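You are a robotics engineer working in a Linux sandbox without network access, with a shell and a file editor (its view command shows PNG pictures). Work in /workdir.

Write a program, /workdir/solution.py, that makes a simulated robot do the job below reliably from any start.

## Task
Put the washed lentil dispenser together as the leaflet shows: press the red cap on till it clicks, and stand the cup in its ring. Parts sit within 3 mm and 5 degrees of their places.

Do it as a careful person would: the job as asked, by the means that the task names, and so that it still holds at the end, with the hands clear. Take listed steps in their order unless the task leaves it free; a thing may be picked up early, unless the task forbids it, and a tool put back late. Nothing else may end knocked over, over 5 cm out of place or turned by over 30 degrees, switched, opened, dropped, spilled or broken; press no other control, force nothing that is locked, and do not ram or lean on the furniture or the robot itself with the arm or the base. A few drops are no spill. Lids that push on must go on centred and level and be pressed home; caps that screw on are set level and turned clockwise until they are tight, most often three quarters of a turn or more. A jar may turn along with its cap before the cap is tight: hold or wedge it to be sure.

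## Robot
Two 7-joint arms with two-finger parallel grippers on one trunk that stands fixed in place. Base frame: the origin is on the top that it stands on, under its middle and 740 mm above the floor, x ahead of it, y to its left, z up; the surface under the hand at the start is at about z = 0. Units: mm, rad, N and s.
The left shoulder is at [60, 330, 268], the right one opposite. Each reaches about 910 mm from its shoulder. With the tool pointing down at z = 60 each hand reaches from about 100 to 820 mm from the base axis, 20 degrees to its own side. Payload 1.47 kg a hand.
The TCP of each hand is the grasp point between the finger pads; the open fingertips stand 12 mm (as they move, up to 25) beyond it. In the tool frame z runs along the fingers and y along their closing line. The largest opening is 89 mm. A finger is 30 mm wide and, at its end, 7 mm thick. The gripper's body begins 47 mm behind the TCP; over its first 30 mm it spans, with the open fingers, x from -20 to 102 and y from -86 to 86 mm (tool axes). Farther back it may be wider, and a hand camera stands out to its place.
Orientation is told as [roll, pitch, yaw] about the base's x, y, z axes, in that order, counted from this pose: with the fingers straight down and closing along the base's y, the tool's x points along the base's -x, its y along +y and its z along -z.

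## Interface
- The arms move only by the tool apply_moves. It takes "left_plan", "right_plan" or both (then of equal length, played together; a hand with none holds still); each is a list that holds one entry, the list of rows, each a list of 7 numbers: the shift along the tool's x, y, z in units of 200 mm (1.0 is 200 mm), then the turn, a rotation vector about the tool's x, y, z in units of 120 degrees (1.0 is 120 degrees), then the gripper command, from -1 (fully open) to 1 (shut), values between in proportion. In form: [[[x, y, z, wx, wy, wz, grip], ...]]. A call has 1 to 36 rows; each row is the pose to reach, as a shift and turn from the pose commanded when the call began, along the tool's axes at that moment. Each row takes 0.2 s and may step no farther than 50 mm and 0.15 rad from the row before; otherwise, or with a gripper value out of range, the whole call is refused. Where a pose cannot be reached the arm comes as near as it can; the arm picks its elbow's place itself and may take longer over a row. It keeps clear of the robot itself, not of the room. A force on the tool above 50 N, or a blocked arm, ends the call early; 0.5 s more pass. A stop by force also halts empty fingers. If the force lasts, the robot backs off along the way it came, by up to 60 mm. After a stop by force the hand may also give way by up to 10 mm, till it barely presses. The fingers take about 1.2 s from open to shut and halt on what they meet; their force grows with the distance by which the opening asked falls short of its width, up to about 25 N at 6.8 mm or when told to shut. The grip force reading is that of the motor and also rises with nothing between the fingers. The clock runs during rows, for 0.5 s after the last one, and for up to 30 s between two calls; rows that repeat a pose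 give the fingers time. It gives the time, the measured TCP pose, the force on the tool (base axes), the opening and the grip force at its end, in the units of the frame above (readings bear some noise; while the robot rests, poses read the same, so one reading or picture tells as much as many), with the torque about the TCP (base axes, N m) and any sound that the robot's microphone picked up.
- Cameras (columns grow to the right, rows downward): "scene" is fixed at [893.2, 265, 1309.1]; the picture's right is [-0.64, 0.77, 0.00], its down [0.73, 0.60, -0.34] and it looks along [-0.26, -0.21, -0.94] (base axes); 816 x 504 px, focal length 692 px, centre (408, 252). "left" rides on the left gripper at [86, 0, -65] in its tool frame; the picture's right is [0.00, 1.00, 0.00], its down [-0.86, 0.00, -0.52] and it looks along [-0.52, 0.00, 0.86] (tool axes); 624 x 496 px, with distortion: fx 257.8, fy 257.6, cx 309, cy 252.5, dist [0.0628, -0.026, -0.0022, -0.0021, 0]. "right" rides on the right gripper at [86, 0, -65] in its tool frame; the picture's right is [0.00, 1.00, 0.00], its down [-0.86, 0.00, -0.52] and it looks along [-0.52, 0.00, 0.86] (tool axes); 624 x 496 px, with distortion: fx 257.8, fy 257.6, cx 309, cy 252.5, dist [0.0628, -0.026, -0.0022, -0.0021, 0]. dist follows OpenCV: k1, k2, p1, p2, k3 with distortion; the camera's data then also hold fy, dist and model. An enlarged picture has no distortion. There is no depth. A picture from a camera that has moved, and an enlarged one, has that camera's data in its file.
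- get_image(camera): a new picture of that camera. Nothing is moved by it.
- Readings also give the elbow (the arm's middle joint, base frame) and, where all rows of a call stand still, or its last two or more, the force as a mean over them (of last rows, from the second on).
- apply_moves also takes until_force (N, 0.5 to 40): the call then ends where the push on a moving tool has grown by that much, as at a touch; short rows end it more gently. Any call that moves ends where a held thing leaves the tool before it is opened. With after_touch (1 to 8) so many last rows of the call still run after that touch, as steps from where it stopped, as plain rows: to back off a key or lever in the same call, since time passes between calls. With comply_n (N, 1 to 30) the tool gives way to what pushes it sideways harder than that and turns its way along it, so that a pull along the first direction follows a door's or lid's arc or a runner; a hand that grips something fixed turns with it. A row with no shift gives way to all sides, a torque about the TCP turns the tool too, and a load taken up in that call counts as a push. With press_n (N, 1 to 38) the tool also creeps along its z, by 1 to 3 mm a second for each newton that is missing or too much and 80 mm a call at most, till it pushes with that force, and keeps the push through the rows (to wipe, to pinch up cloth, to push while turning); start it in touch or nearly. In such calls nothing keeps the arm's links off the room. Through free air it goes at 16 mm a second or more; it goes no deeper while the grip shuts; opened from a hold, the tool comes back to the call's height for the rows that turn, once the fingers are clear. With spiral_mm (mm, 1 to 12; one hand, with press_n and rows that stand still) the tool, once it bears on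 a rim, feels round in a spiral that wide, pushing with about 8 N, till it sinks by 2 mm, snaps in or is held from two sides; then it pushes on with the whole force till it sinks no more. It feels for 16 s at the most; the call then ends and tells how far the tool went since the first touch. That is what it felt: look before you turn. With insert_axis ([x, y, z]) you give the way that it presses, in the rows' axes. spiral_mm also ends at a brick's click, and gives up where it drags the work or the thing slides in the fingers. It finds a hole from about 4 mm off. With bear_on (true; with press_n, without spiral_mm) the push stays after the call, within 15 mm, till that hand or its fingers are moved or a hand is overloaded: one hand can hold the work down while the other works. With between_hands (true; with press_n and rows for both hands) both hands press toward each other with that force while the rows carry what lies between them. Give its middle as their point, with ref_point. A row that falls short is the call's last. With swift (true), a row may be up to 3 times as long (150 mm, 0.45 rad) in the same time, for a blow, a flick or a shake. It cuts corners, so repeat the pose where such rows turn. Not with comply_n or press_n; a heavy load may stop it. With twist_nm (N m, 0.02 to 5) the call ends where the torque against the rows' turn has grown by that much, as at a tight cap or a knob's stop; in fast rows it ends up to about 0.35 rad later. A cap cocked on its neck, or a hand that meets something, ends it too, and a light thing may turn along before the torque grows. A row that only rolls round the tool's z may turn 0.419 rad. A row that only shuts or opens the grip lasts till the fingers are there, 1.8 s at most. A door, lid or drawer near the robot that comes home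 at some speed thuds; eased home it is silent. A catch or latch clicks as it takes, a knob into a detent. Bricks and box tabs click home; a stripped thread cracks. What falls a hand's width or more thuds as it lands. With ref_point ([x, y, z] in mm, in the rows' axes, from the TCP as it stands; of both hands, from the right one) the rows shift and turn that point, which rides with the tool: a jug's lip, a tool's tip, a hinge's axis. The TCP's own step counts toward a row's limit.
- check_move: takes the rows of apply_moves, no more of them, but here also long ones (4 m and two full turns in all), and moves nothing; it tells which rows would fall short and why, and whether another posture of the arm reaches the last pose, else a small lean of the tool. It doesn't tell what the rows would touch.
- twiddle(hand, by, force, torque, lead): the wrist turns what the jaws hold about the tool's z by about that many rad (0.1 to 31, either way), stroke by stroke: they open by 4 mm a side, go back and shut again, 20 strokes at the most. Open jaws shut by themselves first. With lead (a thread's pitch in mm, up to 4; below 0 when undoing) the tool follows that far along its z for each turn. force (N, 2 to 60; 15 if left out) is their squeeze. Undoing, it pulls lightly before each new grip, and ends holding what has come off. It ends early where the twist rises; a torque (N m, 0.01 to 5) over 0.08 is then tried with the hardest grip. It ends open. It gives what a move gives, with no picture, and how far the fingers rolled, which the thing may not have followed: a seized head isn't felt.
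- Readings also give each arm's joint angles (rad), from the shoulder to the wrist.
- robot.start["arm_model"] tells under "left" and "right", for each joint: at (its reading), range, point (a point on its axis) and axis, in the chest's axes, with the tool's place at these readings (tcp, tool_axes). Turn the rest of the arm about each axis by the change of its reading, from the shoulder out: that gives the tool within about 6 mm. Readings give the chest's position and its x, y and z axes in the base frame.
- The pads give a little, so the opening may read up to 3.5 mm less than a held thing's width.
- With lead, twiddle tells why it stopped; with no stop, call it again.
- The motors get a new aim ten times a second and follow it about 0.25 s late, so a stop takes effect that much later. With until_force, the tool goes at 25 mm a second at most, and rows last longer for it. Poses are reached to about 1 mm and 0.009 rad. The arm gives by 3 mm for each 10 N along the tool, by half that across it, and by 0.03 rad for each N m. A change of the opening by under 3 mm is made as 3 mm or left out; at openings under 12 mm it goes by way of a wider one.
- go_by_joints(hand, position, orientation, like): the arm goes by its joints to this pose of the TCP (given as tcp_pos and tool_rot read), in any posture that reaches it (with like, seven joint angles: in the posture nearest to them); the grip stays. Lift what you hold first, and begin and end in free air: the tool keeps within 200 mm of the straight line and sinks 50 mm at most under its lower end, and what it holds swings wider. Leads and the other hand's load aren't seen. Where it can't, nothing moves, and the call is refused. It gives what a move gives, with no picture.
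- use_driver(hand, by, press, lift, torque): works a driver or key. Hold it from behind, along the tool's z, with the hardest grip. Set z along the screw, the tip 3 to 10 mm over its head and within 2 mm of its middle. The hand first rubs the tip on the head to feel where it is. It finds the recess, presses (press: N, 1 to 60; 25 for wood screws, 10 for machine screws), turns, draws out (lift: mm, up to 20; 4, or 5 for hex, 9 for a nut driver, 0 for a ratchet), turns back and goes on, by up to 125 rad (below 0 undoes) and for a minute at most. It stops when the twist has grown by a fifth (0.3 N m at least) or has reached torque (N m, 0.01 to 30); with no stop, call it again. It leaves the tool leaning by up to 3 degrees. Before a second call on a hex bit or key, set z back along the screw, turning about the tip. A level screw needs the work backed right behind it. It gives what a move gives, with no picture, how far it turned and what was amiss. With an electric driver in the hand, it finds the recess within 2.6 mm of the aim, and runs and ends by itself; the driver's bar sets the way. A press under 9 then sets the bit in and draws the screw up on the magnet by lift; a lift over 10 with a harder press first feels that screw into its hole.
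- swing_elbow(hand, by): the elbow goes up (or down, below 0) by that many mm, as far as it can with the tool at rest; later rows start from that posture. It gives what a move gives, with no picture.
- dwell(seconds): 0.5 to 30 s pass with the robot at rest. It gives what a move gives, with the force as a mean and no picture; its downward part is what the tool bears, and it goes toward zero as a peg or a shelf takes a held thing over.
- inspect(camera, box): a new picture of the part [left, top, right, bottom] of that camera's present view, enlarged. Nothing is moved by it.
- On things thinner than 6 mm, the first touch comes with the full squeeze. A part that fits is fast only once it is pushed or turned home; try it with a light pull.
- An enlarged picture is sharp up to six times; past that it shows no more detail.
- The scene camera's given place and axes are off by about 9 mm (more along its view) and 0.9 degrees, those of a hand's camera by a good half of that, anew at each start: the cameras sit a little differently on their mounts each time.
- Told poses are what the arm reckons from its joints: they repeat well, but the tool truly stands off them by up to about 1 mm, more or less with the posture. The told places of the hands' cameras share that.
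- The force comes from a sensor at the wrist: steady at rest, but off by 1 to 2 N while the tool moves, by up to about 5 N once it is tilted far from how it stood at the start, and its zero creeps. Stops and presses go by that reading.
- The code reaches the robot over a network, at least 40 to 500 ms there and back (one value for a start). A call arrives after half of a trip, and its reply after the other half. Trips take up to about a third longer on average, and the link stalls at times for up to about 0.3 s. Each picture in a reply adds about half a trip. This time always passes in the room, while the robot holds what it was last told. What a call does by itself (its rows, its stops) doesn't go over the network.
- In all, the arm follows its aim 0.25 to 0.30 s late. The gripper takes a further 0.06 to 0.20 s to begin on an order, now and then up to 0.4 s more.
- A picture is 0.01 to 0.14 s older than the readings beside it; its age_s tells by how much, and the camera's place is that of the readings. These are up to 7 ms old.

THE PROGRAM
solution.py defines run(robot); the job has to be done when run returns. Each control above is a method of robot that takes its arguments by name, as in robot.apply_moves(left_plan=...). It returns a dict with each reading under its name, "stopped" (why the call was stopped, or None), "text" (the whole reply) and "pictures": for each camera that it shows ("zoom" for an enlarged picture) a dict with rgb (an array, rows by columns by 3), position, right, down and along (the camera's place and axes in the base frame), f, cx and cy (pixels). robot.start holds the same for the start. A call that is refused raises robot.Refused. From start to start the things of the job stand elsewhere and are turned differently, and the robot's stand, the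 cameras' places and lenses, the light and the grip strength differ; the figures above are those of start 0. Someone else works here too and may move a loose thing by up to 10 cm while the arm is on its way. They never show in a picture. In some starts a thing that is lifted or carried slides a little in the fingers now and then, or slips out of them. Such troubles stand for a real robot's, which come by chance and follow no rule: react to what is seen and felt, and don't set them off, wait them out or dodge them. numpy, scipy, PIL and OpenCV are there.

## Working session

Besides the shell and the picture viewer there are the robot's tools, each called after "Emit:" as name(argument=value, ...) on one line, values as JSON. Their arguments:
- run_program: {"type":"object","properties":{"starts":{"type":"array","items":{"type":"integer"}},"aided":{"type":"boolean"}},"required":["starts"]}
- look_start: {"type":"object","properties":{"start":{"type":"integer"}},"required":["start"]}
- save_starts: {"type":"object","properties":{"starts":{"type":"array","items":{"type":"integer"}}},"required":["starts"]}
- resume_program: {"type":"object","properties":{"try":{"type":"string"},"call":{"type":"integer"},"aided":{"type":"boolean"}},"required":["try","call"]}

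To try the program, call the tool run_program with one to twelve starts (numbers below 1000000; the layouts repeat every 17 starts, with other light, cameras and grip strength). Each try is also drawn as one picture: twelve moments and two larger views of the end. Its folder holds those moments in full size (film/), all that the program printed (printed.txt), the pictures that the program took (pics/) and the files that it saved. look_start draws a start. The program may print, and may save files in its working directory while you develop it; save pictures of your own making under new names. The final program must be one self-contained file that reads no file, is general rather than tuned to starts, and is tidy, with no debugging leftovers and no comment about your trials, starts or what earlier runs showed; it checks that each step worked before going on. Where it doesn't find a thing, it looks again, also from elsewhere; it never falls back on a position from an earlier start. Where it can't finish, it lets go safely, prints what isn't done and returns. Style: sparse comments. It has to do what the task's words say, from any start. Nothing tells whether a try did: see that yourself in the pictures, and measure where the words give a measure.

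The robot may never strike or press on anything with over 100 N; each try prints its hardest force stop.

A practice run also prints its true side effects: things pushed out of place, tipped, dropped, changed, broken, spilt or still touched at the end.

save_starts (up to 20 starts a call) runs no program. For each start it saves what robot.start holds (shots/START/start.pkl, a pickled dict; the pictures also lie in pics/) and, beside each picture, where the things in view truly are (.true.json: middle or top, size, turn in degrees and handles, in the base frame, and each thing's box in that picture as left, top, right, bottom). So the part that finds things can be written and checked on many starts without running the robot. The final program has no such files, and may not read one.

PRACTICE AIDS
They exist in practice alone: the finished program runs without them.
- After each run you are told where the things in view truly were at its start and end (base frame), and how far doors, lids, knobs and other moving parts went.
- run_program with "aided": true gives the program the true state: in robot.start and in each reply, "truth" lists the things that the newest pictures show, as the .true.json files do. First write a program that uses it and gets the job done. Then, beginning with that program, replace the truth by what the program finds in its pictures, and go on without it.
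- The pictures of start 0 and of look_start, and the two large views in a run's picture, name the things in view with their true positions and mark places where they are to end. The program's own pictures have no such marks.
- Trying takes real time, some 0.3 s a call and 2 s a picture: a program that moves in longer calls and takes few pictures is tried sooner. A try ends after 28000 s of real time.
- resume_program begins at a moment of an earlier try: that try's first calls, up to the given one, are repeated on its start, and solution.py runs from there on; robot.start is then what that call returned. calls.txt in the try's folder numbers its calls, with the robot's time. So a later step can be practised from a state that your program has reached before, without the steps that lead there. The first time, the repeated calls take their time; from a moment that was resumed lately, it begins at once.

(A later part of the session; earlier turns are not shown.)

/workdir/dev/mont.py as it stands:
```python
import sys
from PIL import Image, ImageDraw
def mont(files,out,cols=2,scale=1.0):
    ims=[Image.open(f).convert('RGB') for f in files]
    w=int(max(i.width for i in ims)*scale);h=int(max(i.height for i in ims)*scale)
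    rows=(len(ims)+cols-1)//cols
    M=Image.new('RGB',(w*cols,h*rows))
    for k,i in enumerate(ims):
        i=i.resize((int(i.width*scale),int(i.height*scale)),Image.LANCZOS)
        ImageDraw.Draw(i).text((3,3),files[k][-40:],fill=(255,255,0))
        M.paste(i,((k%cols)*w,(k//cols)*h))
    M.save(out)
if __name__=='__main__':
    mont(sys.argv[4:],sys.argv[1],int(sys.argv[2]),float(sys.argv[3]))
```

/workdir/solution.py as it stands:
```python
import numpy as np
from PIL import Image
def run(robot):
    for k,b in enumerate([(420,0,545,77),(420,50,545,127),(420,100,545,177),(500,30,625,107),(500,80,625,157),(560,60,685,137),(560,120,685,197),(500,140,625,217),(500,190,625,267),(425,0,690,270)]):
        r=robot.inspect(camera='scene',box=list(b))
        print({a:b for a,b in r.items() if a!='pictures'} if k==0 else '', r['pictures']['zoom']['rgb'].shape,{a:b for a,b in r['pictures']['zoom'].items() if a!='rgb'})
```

View /workdir/view/m.png

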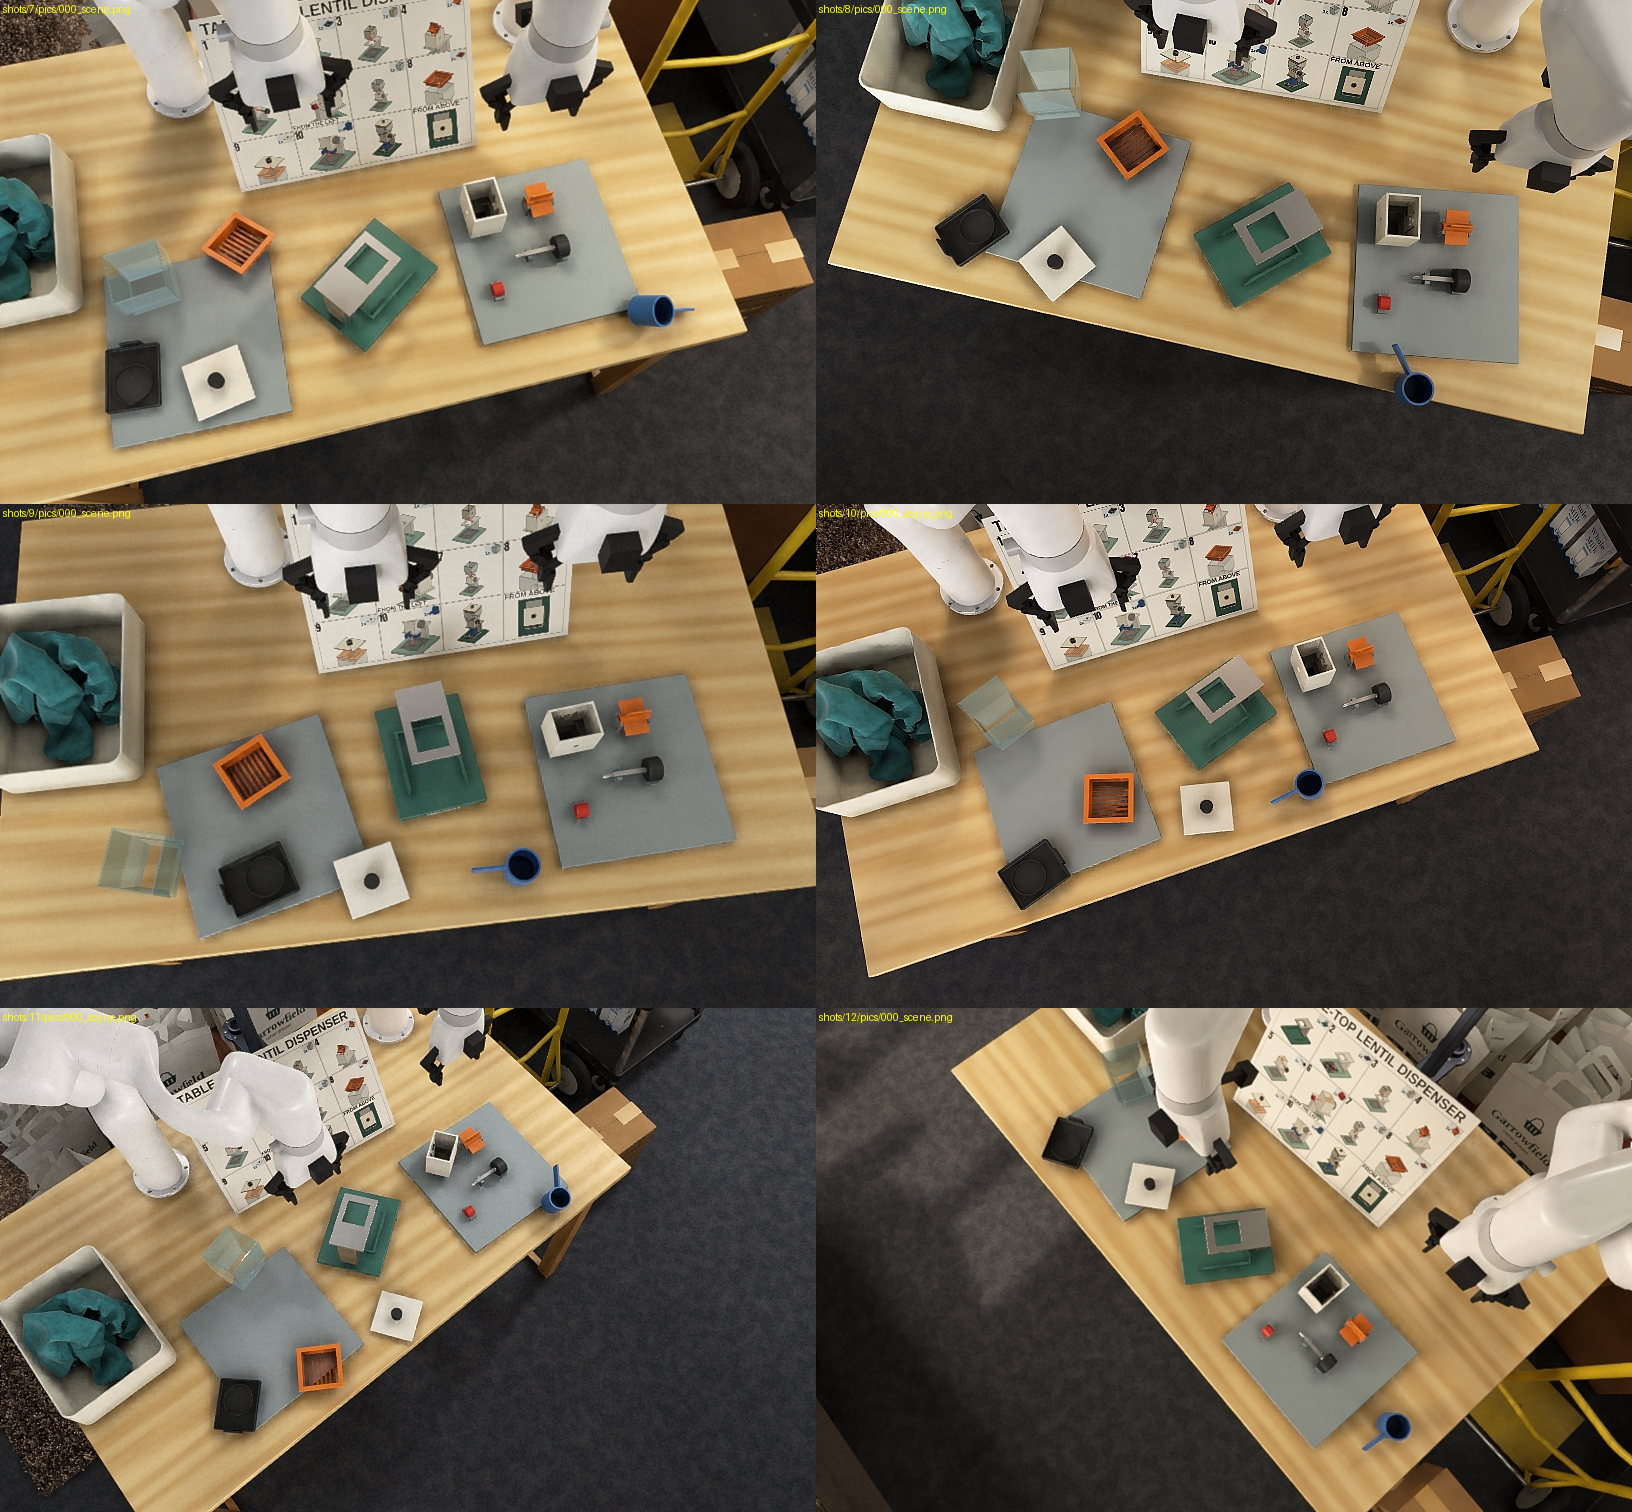

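View /workdir/view/m2.png

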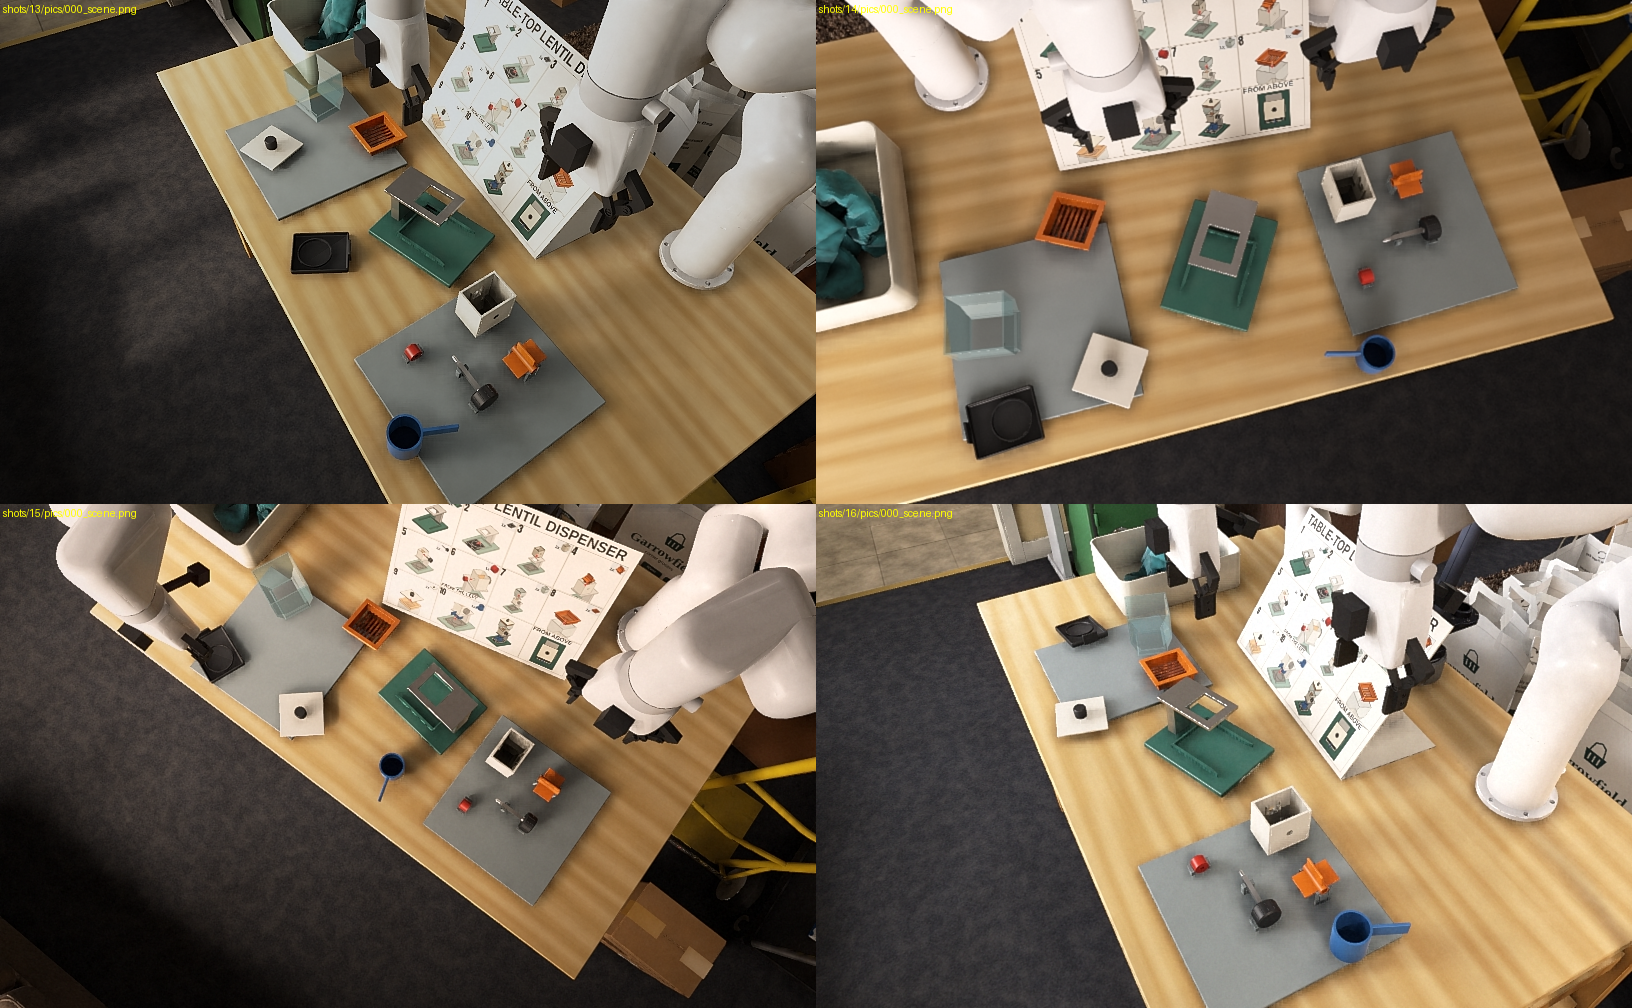

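Emit:
run_program(starts=[1], aided=true)

```text
start 1: the program ran to its end; ended at 1 s after 10 calls; force stops 0; side effects: none; picture: runs/002_start1/film.png
truly, at the start (base frame, mm): dispenser stand middle [453.0, 51.0, 52.0], turned -31.0 degrees; drip tray middle [607.0, -340.0, 20.0], turned 40.0 degrees; wheel housing middle [455.0, 240.0, 49.0], turned 90.0 degrees; paddle wheel middle [456.0, 340.0, 39.0], turned 0.0 degrees; knob axle middle [540.0, 318.0, 28.0], turned 93.0 degrees; lentil hopper middle [388.0, -339.0, 55.0], turned 18.0 degrees; stone sieve middle [631.0, -114.0, 20.0], turned 101.0 degrees; hopper lid middle [647.0, 83.0, 15.0], turned -140.0 degrees; portion cup middle [491.0, 500.0, 25.0], turned -15.0 degrees; axle cap middle [584.0, 231.0, 20.0], turned -179.0 degrees; hopper board middle [504.0, -231.0, 5.0], turned 97.0 degrees; dispenser leaflet middle [209.0, 18.0, 133.0], turned 85.0 degrees; wheel board middle [525.0, 320.0, 20.0], turned 90.0 degrees
truly, at the end (base frame, mm): dispenser stand middle [453.0, 51.0, 52.0], turned -31.0 degrees; drip tray middle [607.0, -340.0, 20.0], turned 40.0 degrees; wheel housing middle [455.0, 240.0, 49.0], turned 90.0 degrees; paddle wheel middle [456.0, 340.0, 39.0], turned 0.0 degrees; knob axle middle [540.0, 318.0, 28.0], turned 93.0 degrees; lentil hopper middle [388.0, -339.0, 55.0], turned 18.0 degrees; stone sieve middle [631.0, -114.0, 20.0], turned 101.0 degrees; hopper lid middle [647.0, 83.0, 15.0], turned -140.0 degrees; portion cup middle [491.0, 500.0, 25.0], turned -15.0 degrees; axle cap middle [584.0, 231.0, 20.0], turned -179.0 degrees; hopper board middle [504.0, -231.0, 5.0], turned 97.0 degrees; dispenser leaflet middle [209.0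, 18.0, 133.0], turned 85.0 degrees; wheel board middle [525.0, 320.0, 20.0], turned 90.0 degrees
_top_z': [0.0, 40.0]}]} (504, 816, 3) {'position': array([977. , 674.3, 831.9]), 'right': array([-0.8161,  0.5778,  0.    ]), 'down': array([ 0.4208,  0.5943, -0.6853]), 'along': array([-0.396 , -0.5593, -0.7282]), 'f': 4361.6, 'cx': -78.3, 'cy': 1645.1, 'age_s': 0.117}
 (504, 816, 3) {'position': array([977. , 674.3, 831.9]), 'right': array([-0.8161,  0.5778,  0.    ]), 'down': array([ 0.4208,  0.5943, -0.6853]), 'along': array([-0.396 , -0.5593, -0.7282]), 'f': 4361.6, 'cx': -78.3, 'cy': 1319.3, 'age_s': 0.114}
 (504, 816, 3) {'position': array([977. , 674.3, 831.9]), 'right': array([-0.8161,  0.5778,  0.    ]), 'down': array([ 0.4208,  0.5943, -0.6853]), 'along': array([-0.396 , -0.5593, -0.7282]), 'f': 4361.6, 'cx': -78.3, 'cy': 992.9, 'age_s': 0.097}
 (504, 816, 3) {'position': array([977. , 674.3, 831.9]), 'right': array([-0.8161,  0.5778,  0.    ]), 'down': array([ 0.4208,  0.5943, -0.6853]), 'along': array([-0.396 , -0.5593, -0.7282]), 'f': 4361.6, 'cx': -600.6, 'cy': 1449.9, 'age_s': 0.104}
 (504, 816, 3) {'position': array([977. , 674.3, 831.9]), 'right': array([-0.8161,  0.5778,  0.    ]), 'down': array([ 0.4208,  0.5943, -0.6853]), 'along': array([-0.396 , -0.5593, -0.7282]), 'f': 4361.6, 'cx': -600.6, 'cy': 1123.5, 'age_s': 0.1}
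 (504, 816, 3) {'position': array([977. , 674.3, 831.9]), 'right': array([-0.8161,  0.5778,  0.    ]), 'down': array([ 0.4208,  0.5943, -0.6853]), 'along': array([-0.396 , -0.5593, -0.7282]), 'f': 4361.6, 'cx': -992.3, 'cy': 1254.0, 'age_s': 0.107}
 (504, 816, 3) {'position': array([977. , 674.3, 831.9]), 'right': array([-0.8161,  0.5778,  0.    ]), 'down': array([ 0.4208,  0.5943, -0.6853]), 'along': array([-0.396 , -0.5593, -0.7282]), 'f': 4361.6, 'cx': -992.3, 'cy': 862.4, 'age_s': 0.114}
 (504, 816, 3) {'position': array([977. , 674.3, 831.9]), 'right': array([-0.8161,  0.5778,  0.    ]), 'down': array([ 0.4208,  0.5943, -0.6853]), 'along': array([-0.396 , -0.5593, -0.7282]), 'f': 4361.6, 'cx': -600.6, 'cy': 731.8, 'age_s': 0.12}
 (504, 816, 3) {'position': array([977. , 674.3, 831.9]), 'right': array([-0.8161,  0.5778,  0.    ]), 'down': array([ 0.4208,  0.5943, -0.6853]), 'along': array([-0.396 , -0.5593, -0.7282]), 'f': 4361.6, 'cx': -600.6, 'cy': 405.4, 'age_s': 0.104}
 (504, 816, 3) {'position': array([977. , 674.3, 831.9]), 'right': array([-0.8161,  0.5778,  0.    ]), 'down': array([ 0.4208,  0.5943, -0.6853]), 'along': array([-0.396 , -0.5593, -0.7282]), 'f': 1247.2, 'cx': 128.9, 'cy': 470.4, 'age_s': 0.11}
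```

```bash
cd /workdir; ls -R runs/002_start1; cat runs/002_start1/calls.txt | head; head -c 3000 runs/002_start1/printed.txt; python3 dev/mont.py view/m.png 2 1 $(ls runs/002_start1/pics/*.png | grep -i zoom | head -6);  python3 dev/mont.py view/m2.png 2 1 $(ls runs/002_start1/pics/*.png | grep -i zoom| tail -4)
```

```text
runs/002_start1:
calls.txt
film
film.png
pics
printed.txt
solution.py

runs/002_start1/film:
00_0s.png
01_0s.png
02_0s.png
03_0s.png
04_0s.png
05_0s.png
06_1s.png
07_1s.png
08_1s.png
09_1s.png
10_1s.png
11_1s.png

runs/002_start1/pics:
000_left.json
000_left.png
000_right.json
000_right.png
000_scene.json
000_scene.png
001_zoom.json
001_zoom.png
002_zoom.json
002_zoom.png
003_zoom.json
003_zoom.png
004_zoom.json
004_zoom.png
005_zoom.json
005_zoom.png
006_zoom.json
006_zoom.png
007_zoom.json
007_zoom.png
008_zoom.json
008_zoom.png
009_zoom.json
009_zoom.png
010_zoom.json
010_zoom.png
1 0.1 s inspect
2 0.2 s inspect
3 0.4 s inspect
4 0.5 s inspect
5 0.6 s inspect
6 0.8 s inspect
7 0.9 s inspect
8 1.1 s inspect
9 1.2 s inspect
10 1.3 s inspect
{'stopped': None, 'text': '6.53 times; it has an f, cx and cy of its own', '6.53 times; it has an f, cx and cy of its own': '', 'truth': [{'name': 'dispenser stand', 'centre': [453.0, 51.0, 52.0], 'size': [140.0, 185.0, 103.0], 'yaw': -31.0, 'tilt': 0, 'foot_top_z': [0.0, 103.0]}, {'name': 'drip tray', 'centre': [607.0, -340.0, 20.0], 'size': [82.0, 104.0, 22.0], 'yaw': 40.0, 'tilt': 0, 'foot_top_z': [9.0, 31.0]}, {'name': 'wheel housing', 'centre': [455.0, 240.0, 49.0], 'size': [54.0, 70.0, 80.0], 'yaw': 90.0, 'tilt': 0, 'foot_top_z': [9.0, 89.0]}, {'name': 'paddle wheel', 'centre': [456.0, 340.0, 39.0], 'size': [56.0, 56.0, 46.0], 'yaw': 0.0, 'tilt': 90, 'foot_top_z': [8.0, 71.0]}, {'name': 'knob axle', 'centre':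 [540.0, 318.0, 28.0], 'size': [38.0, 38.0, 88.0], 'yaw': 93.0, 'tilt': 90, 'foot_top_z': [9.0, 47.0]}, {'name': 'lentil hopper', 'centre': [388.0, -339.0, 55.0], 'size': [84.0, 84.0, 92.0], 'yaw': 18.0, 'tilt': 0, 'foot_top_z': [9.0, 101.0]}, {'name': 'stone sieve', 'centre': [631.0, -114.0, 20.0], 'size': [88.0, 88.0, 21.0], 'yaw': 101.0, 'tilt': 0, 'foot_top_z': [9.0, 30.0]}, {'name': 'hopper lid', 'centre': [647.0, 83.0, 15.0], 'size': [90.0, 90.0, 30.0], 'yaw': -140.0, 'tilt': 0, 'foot_top_z': [0.0, 30.0]}, {'name': 'portion cup', 'centre': [491.0, 500.0, 25.0], 'size': [50.0, 100.0, 50.0], 'yaw': -15.0, 'tilt': 0, 'foot_top_z': [0.0, 50.0]}, {'name': 'axle cap', 'centre': [584.0, 231.0, 20.0], 'size': [22.0, 22.0, 18.0], 'yaw': -179.0, 'tilt': 90, 'foot_top_z': [8.0, 32.0]}, {'name': 'hopper board', 'centre': [504.0, -231.0, 5.0], 'size': [270.0, 280.0, 9.0], 'yaw': 97.0, 'tilt': 0, 'foot_top_z': [0.0, 9.0]}, {'name': 'dispenser leaflet', 'centre': [209.0, 18.0, 133.0], 'size': [420.0, 193.0, 265.0], 'yaw': 85.0, 'tilt': 0, 'foot_top_z': [0.0, 265.0]}, {'name': 'wheel board', 'centre': [525.0, 320.0, 20.0], 'size': [270.0, 280.0, 40.0], 'yaw': 90.0, 'tilt': 0, 'foot_top_z': [0.0, 40.0]}]} (504, 816, 3) {'position': array([977. , 674.3, 831.9]), 'right': array([-0.8161,  0.5778,  0.    ]), 'down': array([ 0.4208,  0.5943, -0.6853]), 'along': array([-0.396 , -0.5593, -0.7282]), 'f': 4361.6, 'cx': -78.3, 'cy': 1645.1, 'age_s': 0.117}
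 (504, 816, 3) {'position': array([977. , 674.3, 831.9]), 'right': array([-0.8161,  0.5778,  0.    ]), 'down': array([ 0.4208,  0.5943, -0.6853]), 'along': array([-0.396 , -0.5593, -0.7282]), 'f': 4361.6, 'cx': -78.3, 'cy': 1319.3, 'age_s': 0.114}
 (504, 816, 3) {'position': array([977. , 674.3, 831.9]), 'right': array([-0.8161,  0.5778,  0.    ]), 'down': array([ 0.4208,  0.5943, -0.6853]), 'along': array([-0.396 , -0.5593, -0.7282]), 'f': 4361.6, 'cx': -78.3, 'cy': 992.9, 'age_s': 0.097}
 (504, 816, 3) {'position': array([977. , 674.3, 831.9]), 'right': array([-0.8161,  0.5778,  0.    ]), 'down': array([ 0.4208,  0.5943, -0.6853]), 'along': array([-0.396 , -0.5593, -0.7282]), 'f': 4361.6, 'cx': -600.6, 'cy': 1449.9, 'age_s': 0.104}
 (504, 816, 3) {'position': array([977. , 674.3, 831.9]), 'right': arra
```

View /workdir/view/m.png

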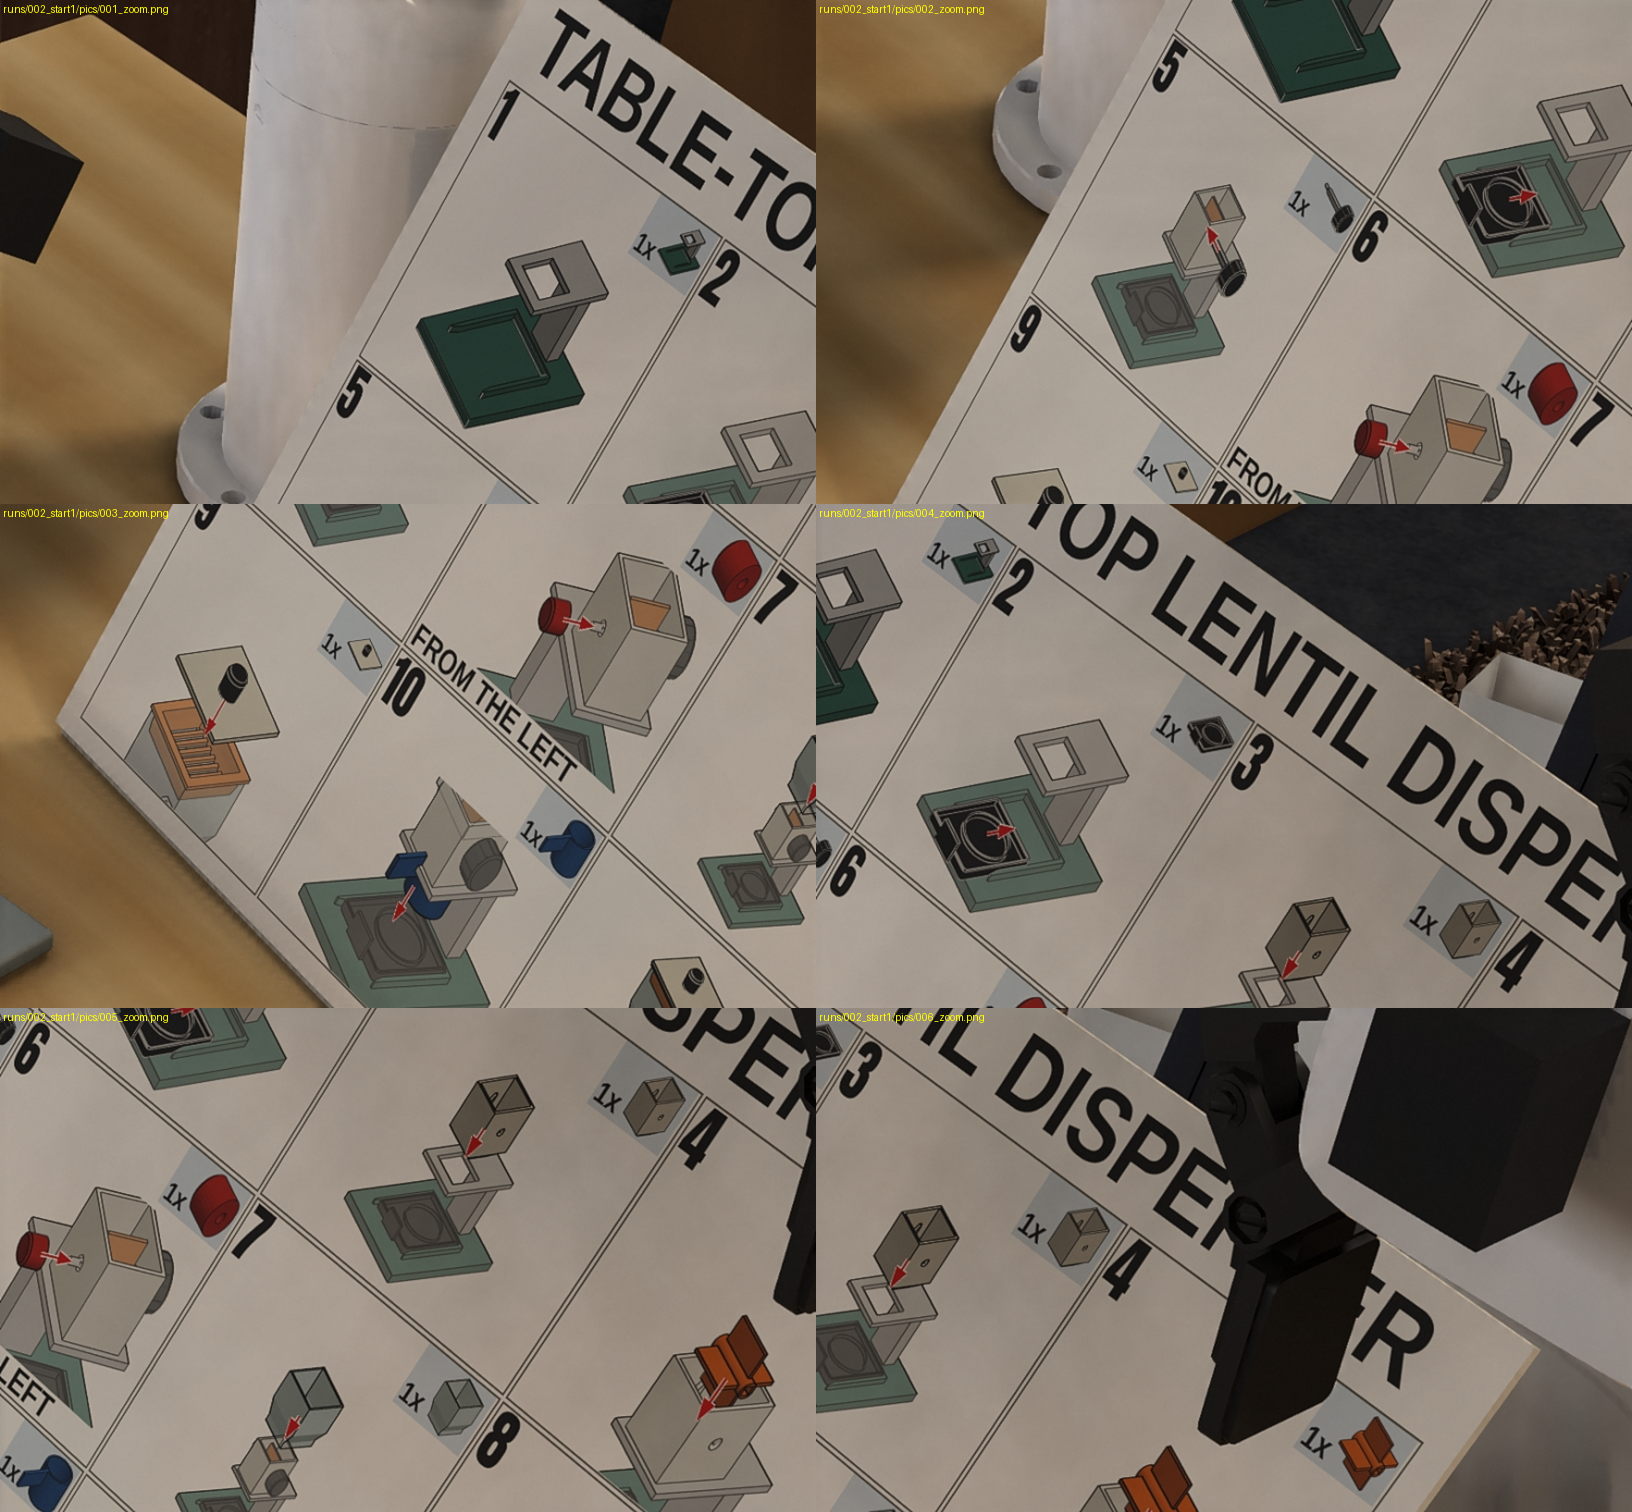

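View /workdir/view/m2.png

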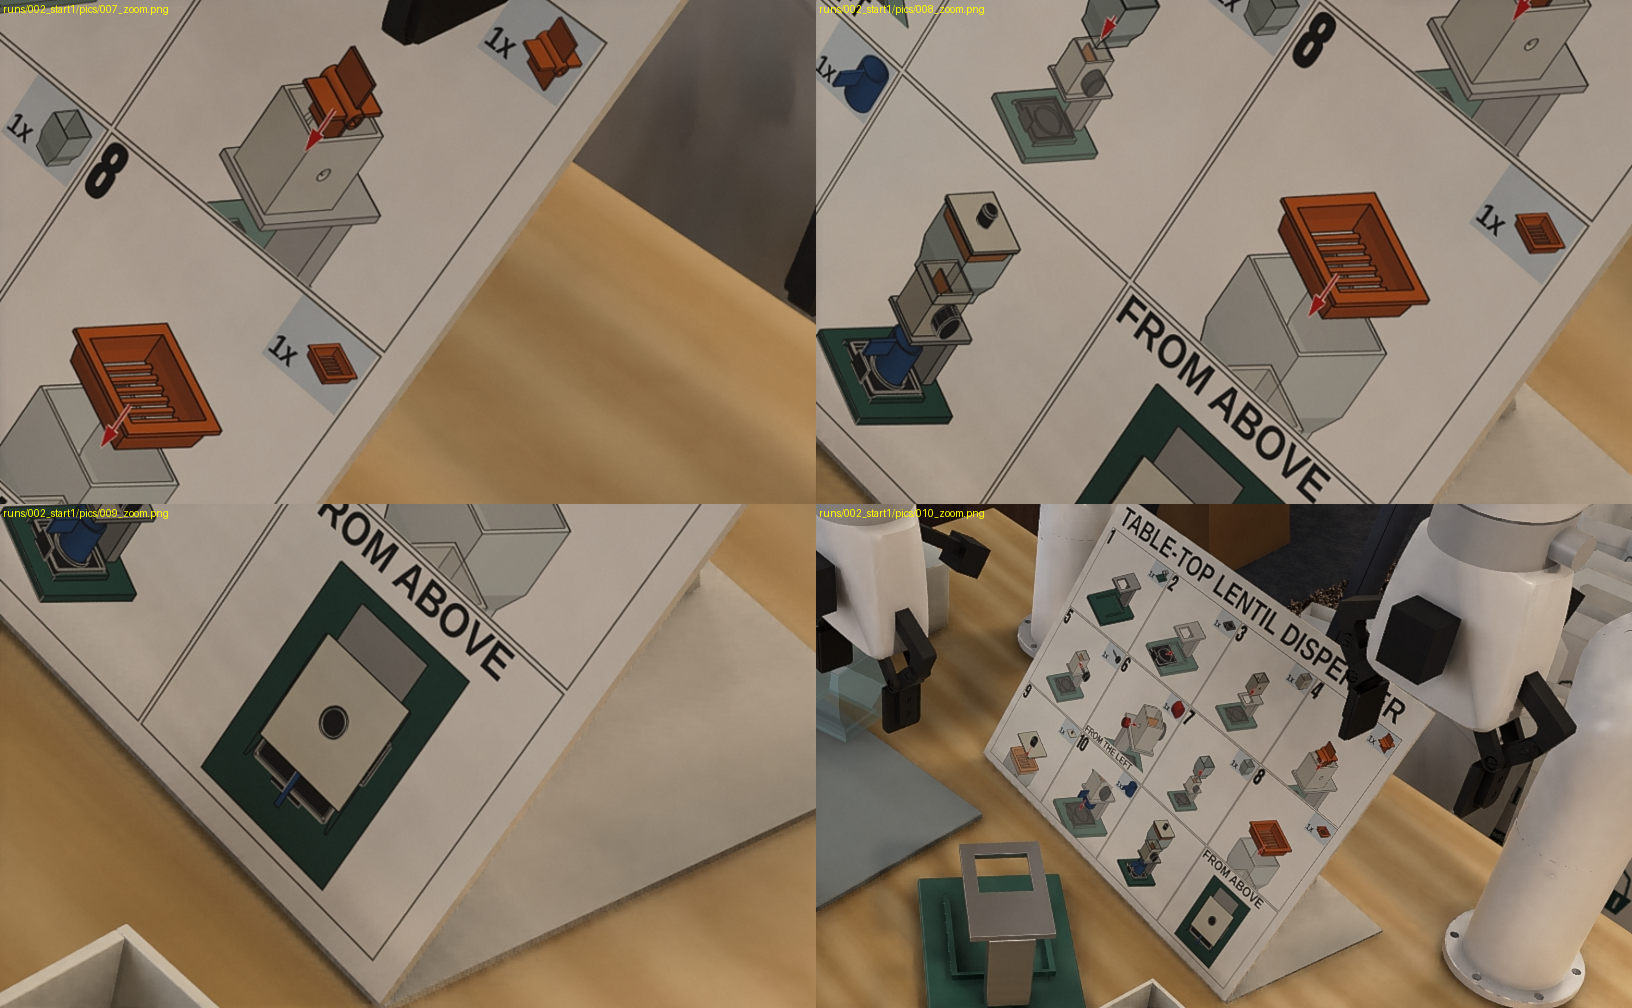

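```bash
cd /workdir; cat > dev/x_base.py <<'E'
import numpy as np, time
from scipy.spatial.transform import Rotation as Rot
R0=np.diag([-1.,1,-1])
def rz(a): return Rot.from_euler('z',a).as_matrix()
def ry(a): return Rot.from_euler('y',a).as_matrix()
def rx(a): return Rot.from_euler('x',a).as_matrix()
D=np.radians
class Arm:
    def __init__(s,robot,name):
        s.r=robot;s.n=name;s.read(robot.start);s.g=1-2*robot.start[name+'_finger_gap']/88.8;s.g=max(-1,s.g)
    def read(s,r):
        s.last=r
        s.p=np.array(r[s.n+'_tcp_pos'],float);s.R=Rot.from_euler('xyz',r[s.n+'_tool_rot']).as_matrix()@R0
    def rows(s,p,R,g,step=40,ang=0.12):
        d=s.R.T@(p-s.p);w=Rot.from_matrix(s.R.T@R).as_rotvec()
        n=int(max(1,np.ceil(np.linalg.norm(d)/step),np.ceil(np.linalg.norm(w)/ang)))
        return [[*(d*k/n/200),*(w*k/n/(2*np.pi/3)),g] for k in range(1,n+1)]
    def go(s,p,R=None,g=None,step=40,hold=0,**kw):
        R=s.R if R is None else R; s.g=s.g if g is None else g
        p=np.array(p,float)
        while True:
            rows=s.rows(p,R,s.g,step); rows+=[rows[-1]]*hold
            r=getattr(s.r,'apply_moves')(**{s.n+'_plan':[[list(map(float,q)) for q in rows[:36]]]},**kw);s.read(r)
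            if len(rows)<=36 or r['stopped']: return r
    def look(s,t,az,el,dist,size=None,name=None):
        # camera looks at t from azimuth az (direction camera->target), el below horizontal
        R=rz(D(az))@ry(D(el-58.9))@R0
        al=R@np.array([-0.517,0,0.856])
        p=np.array(t)-al*dist-R@np.array([86,0,-65.])
        r=s.go(p,R)
        if np.linalg.norm(s.p-p)>3: print('short',s.p,p,r['stopped'])
        if size: return s.zoom(t,size)
    def zoom(s,t,size):
        c=s.p+s.R@np.array([86,0,-65.]);v=s.R.T@(np.array(t)-c)
        x,y,z=v[1],v@np.array([-0.856,0,-0.517]),v@np.array([-0.517,0,0.856])
        u,w=309+257.8*x/z,252.5+257.8*y/z;h=257.8*size/2/z
        return s.r.inspect(camera=s.n,box=[float(q) for q in(u-h*1.258,w-h,u+h*1.258,w+h)])
E
cat dev/x_base.py > solution.py; cat >> solution.py <<'E'
def run(robot):
    L,Rr=Arm(robot,'left'),Arm(robot,'right')
    t=time.time();r=Rr.go([400,-330,330]);print(time.time()-t,r['text'],r['pictures'].keys())
    T={t['name']:np.array(t['centre']) for t in robot.start['truth']}
    for n,size in(('wheel housing',125),('paddle wheel',90),('knob axle',100),('axle cap',45)):
        for az,el in((0,90),(0,55),(-75,45),(75,45),(-90,25)):
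            if n=='wheel housing' and el==25: az=75
            t=time.time();r=L.look(T[n],az,el,270,size);print(n,az,el,time.time()-t,L.p,r['text'])
E
```

```text
(no output)
```

Emit:
run_program(starts=[0], aided=true)

```text
start 0: the program ran to its end; ended at 65 s after 41 calls; force stops 0; side effects: sack truck was pushed out of place; picture: runs/003_start0/film.png
truly, at the start (base frame, mm): dispenser stand middle [485.0, -23.0, 52.0], turned 115.0 degrees; drip tray middle [606.0, -351.0, 20.0], turned -104.0 degrees; wheel housing middle [453.0, 195.0, 49.0], turned 87.0 degrees; paddle wheel middle [460.0, 295.0, 39.0], turned -3.0 degrees; knob axle middle [543.0, 268.0, 28.0], turned 88.0 degrees; lentil hopper middle [373.0, -331.0, 54.0], turned -80.0 degrees; stone sieve middle [394.0, -216.0, 20.0], turned -84.0 degrees; hopper lid middle [586.0, -237.0, 24.0], turned 89.0 degrees; portion cup middle [655.0, 170.0, 34.0], turned -6.0 degrees; axle cap middle [582.0, 179.0, 20.0], turned 178.0 degrees; wheel board middle [528.0, 271.0, 20.0], turned 87.0 degrees; dispenser leaflet middle [194.0, 27.0, 133.0], turned 82.0 degrees; hopper board middle [525.0, -306.0, 5.0], turned 89.0 degrees
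truly, at the end (base frame, mm): dispenser stand middle [485.0, -23.0, 52.0], turned 115.0 degrees; drip tray middle [606.0, -351.0, 20.0], turned -104.0 degrees; wheel housing middle [453.0, 195.0, 49.0], turned 87.0 degrees; paddle wheel middle [460.0, 295.0, 39.0], turned -3.0 degrees; knob axle middle [543.0, 268.0, 28.0], turned 88.0 degrees; lentil hopper middle [373.0, -331.0, 54.0], turned -80.0 degrees; stone sieve middle [394.0, -216.0, 20.0], turned -84.0 degrees; hopper lid middle [586.0, -237.0, 24.0], turned 89.0 degrees; portion cup middle [655.0, 170.0, 34.0], turned -6.0 degrees; axle cap middle [582.0, 179.0, 20.0], turned 178.0 degrees; wheel board middle [528.0, 271.0, 20.0], turned 87.0 degrees; hopper board middle [525.0, -306.0, 5.0], turned 89.0 degrees; clothes basket middle [305.0, -592.0, 45.0], turned 90.0 degrees; teal t-shirt middle [287.0, -604.0, 40.0], its own corners (two of the hem, then the upper outer ends) [[226.0, -630.0, 5.0], [277.0, -583.0, 5.0], [394.0, -616.0, 5.0], [311.0, -644.0, 5.0]], the middle of its top edge [303.0, -623.0, 83.0], 17% lying open
and): the arm was blocked; the commanded pose is now the measured one
wheel housing -75 45 2.4642562866210938 [414.5 253.6 203.3] 4.05 times; it has an f, cx and cy of its own
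wheel housing 75 45 3.3845999240875244 [429.5 105.8 197.5] 4.17 times; it has an f, cx and cy of its own
wheel housing 75 25 1.7000231742858887 [417.7  62.7 156.5] 4.17 times; it has an f, cx and cy of its own
paddle wheel 0 90 4.2053351402282715 [500.5 294.1 209.1] 5.79 times; it has an f, cx and cy of its own
paddle wheel 0 55 3.503889560699463 [395.4 295.2 201.7] 5.80 times; it has an f, cx and cy of its own
short [417.2 343.5 198.6] [436.20744364 383.79502919 187.38160112] stopped in row 8 (left hand): the arm was blocked; the commanded pose is now the measured one
paddle wheel -75 45 3.495910406112671 [417.2 343.5 198.6] 5.64 times; it has an f, cx and cy of its own
paddle wheel 75 45 4.982849836349487 [435.5 205.7 187.3] 5.79 times; it has an f, cx and cy of its own
short [452.4 357.9 159.6] [460.         432.13297586 146.99208041] None
paddle wheel -90 25 5.148646593093872 [452.4 357.9 159.6] 4.32 times; it has an f, cx and cy of its own
knob axle 0 90 4.908744812011719 [583.2 265.9 197.9] 5.21 times; it has an f, cx and cy of its own
knob axle 0 55 1.9831385612487793 [477.7 268.9 189. ] 5.19 times; it has an f, cx and cy of its own
short [504.4 325.2 180.1] [519.20744364 356.79502919 176.38160112] None
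knob axle -75 45 3.78336501121521 [504.4 325.2 180.1] 5.01 times; it has an f, cx and cy of its own
knob axle 75 45 3.4691710472106934 [519.2 178.7 176. ] 5.21 times; it has an f, cx and cy of its own
short [535.7 333.1 148.8] [543.         405.13297586 135.99208041] None
knob axle -90 25 3.2840898036956787 [535.7 333.1 148.8] 3.93 times; it has an f, cx and cy of its own
short [617.  187.1 187.2] [621.91916353 179.         189.92410919] None
axle cap 0 90 2.9863102436065674 [617.  187.1 187.2] 11.37 times; it has an f, cx and cy of its own
axle cap 0 55 1.8685462474822998 [517.7 179.4 182.3] 11.53 times; it has an f, cx and cy of its own
short [546.  240.8 171.9] [558.20744364 267.79502919 168.38160112] None
axle cap -75 45 2.2836825847625732 [546.  240.8 171.9] 11.16 times; it has an f, cx and cy of its own
axle cap 75 45 3.454868793487549 [559.1  90.6 167.5] 11.48 times; it has an f, cx and cy of its own
short [575.8 253.  138.4] [582.         316.13297586 127.99208041] None
axle cap -90 25 3.5582704544067383 [575.8 253.  138.4] 8.99 times; it has an f, cx and cy of its own
```

View /workdir/runs/003_start0/film.png

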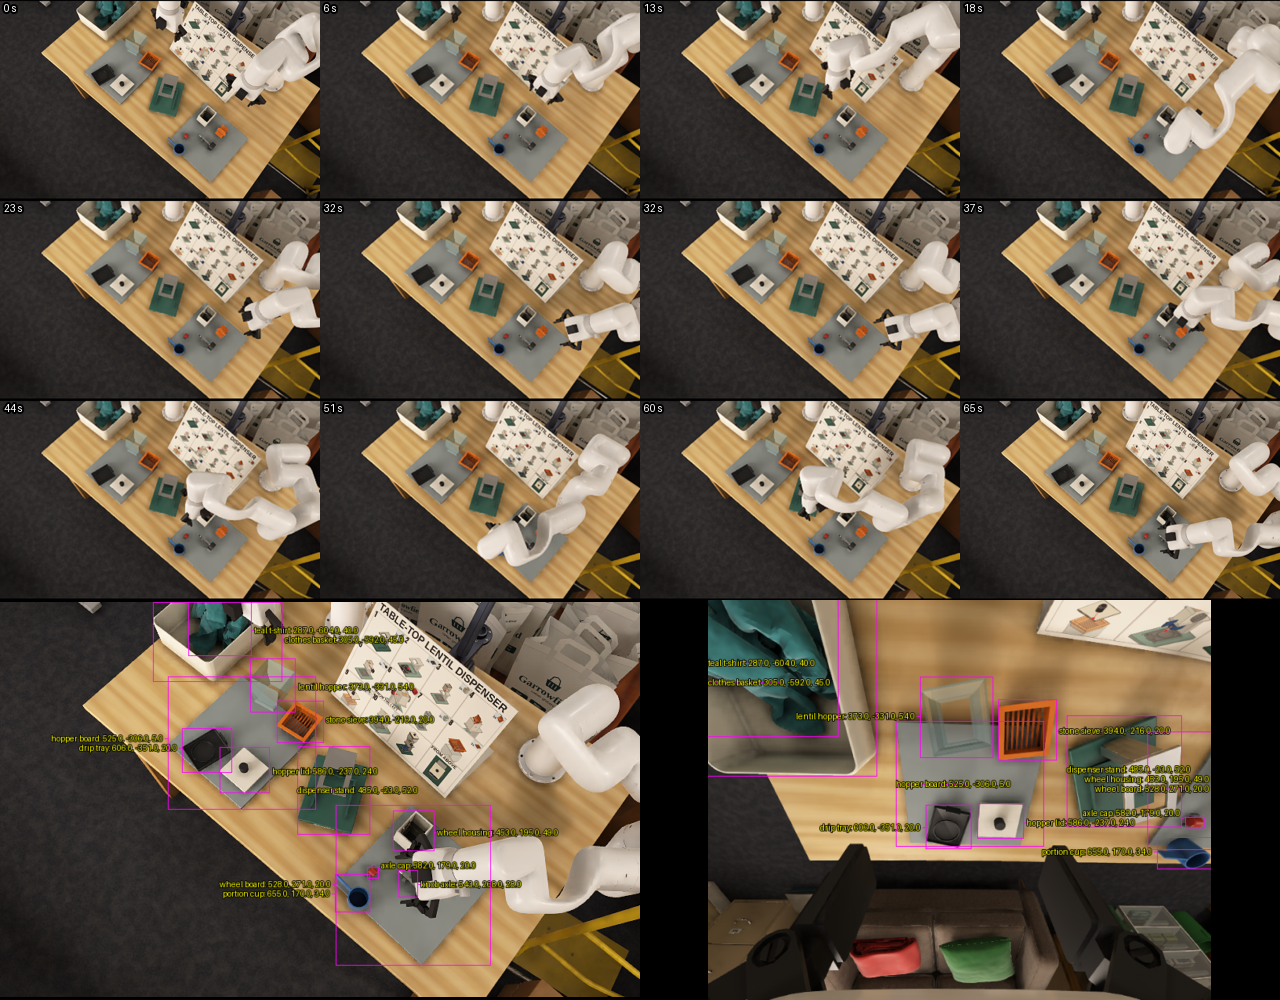

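```bash
cd /workdir; head -c 1800 runs/003_start0/printed.txt; ls runs/003_start0/pics | grep png | tr '\n' ' '; Z=($(ls runs/003_start0/pics/*zoom.png)); python3 dev/mont.py view/m.png 3 1 ${Z[@]:0:6};  python3 dev/mont.py view/m2.png 3 1 ${Z[@]:6:6}; python3 dev/mont.py view/m3.png 3 1 ${Z[@]:12:8}
```

```text
1.1097674369812012 clock: 2.0
left_tcp_pos: [383.1, 260.5, 301.2]
left_tool_rot: [0.002, 0.0, 0.002]
left_wrist_force: [0.0, 0.2, 0.1]
left_torque: [-0.03, 0.01, 0.0]
left_finger_gap: 88.8
left_gripper_force: 0.0
left_joint angles: [0.602, -0.538, -0.305, 2.302, -0.159, 1.36, -2.77]
left_elbow: [-18.9, 404.1, 544.9]
right_tcp_pos: [399.9, -331.0, 329.5]
right_tool_rot: [0.001, 0.0, 0.0]
right_wrist_force: [-0.3, 0.5, -0.1]
right_torque: [-0.07, -0.04, 0.0]
right_finger_gap: 88.8
right_gripper_force: 0.1
right_joint angles: [0.846, -0.62, -0.62, 2.183, -0.344, 1.489, -2.793]
right_elbow: [-7.1, -450.9, 530.9]
right joints allow a turn about the tool's z of: [6.283, -1.222]
chest position: [0.1, -0.0, 267.9]
chest axes: [[1.0, -0.0001, 0.0], [0.0001, 1.0, 0.0], [0.0, 0.0, 1.0]] dict_keys([])
wheel housing 0 90 1.7817275524139404 [493.  195.3 218.5] 4.17 times; it has an f, cx and cy of its own
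wheel housing 0 55 1.9231798648834229 [387.9 194.3 211.5] 4.18 times; it has an f, cx and cy of its own
short [414.5 253.6 203.3] [429.20744364 283.79502919 197.38160112] stopped in row 9 (left hand): the arm was blocked; the commanded pose is now the measured one
wheel housing -75 45 2.4642562866210938 [414.5 253.6 203.3] 4.05 times; it has an f, cx and cy of its own
wheel housing 75 45 3.3845999240875244 [429.5 105.8 197.5] 4.17 times; it has an f, cx and cy of its own
wheel housing 75 25 1.7000231742858887 [417.7  62.7 156.5] 4.17 times; it has an f, cx and cy of its own
paddle wheel 0 90 4.2053351402282715 [500.5 294.1 209.1] 5.79 times; it has an f, cx and cy of its own
paddle wheel 0 55 3.503889560699463 [395.4 295.2 201.7] 5.80 times; it has an f, cx and cy of its own
short [417.2 343.5 198.6] [436.20744364 383.79502919 187.38160112] stopped in row 8 (left hand): the arm was 000_left.png 000_right.png 000_scene.png 003_zoom.png 006_zoom.png 008_zoom.png 011_zoom.png 013_zoom.png 016_zoom.png 018_zoom.png 021_zoom.png 023_zoom.png 026_zoom.png 028_zoom.png 030_zoom.png 033_zoom.png 036_zoom.png 038_zoom.png 041_zoom.png 043_zoom.png 045_zoom.png 048_zoom.png 050_zoom.png 
```

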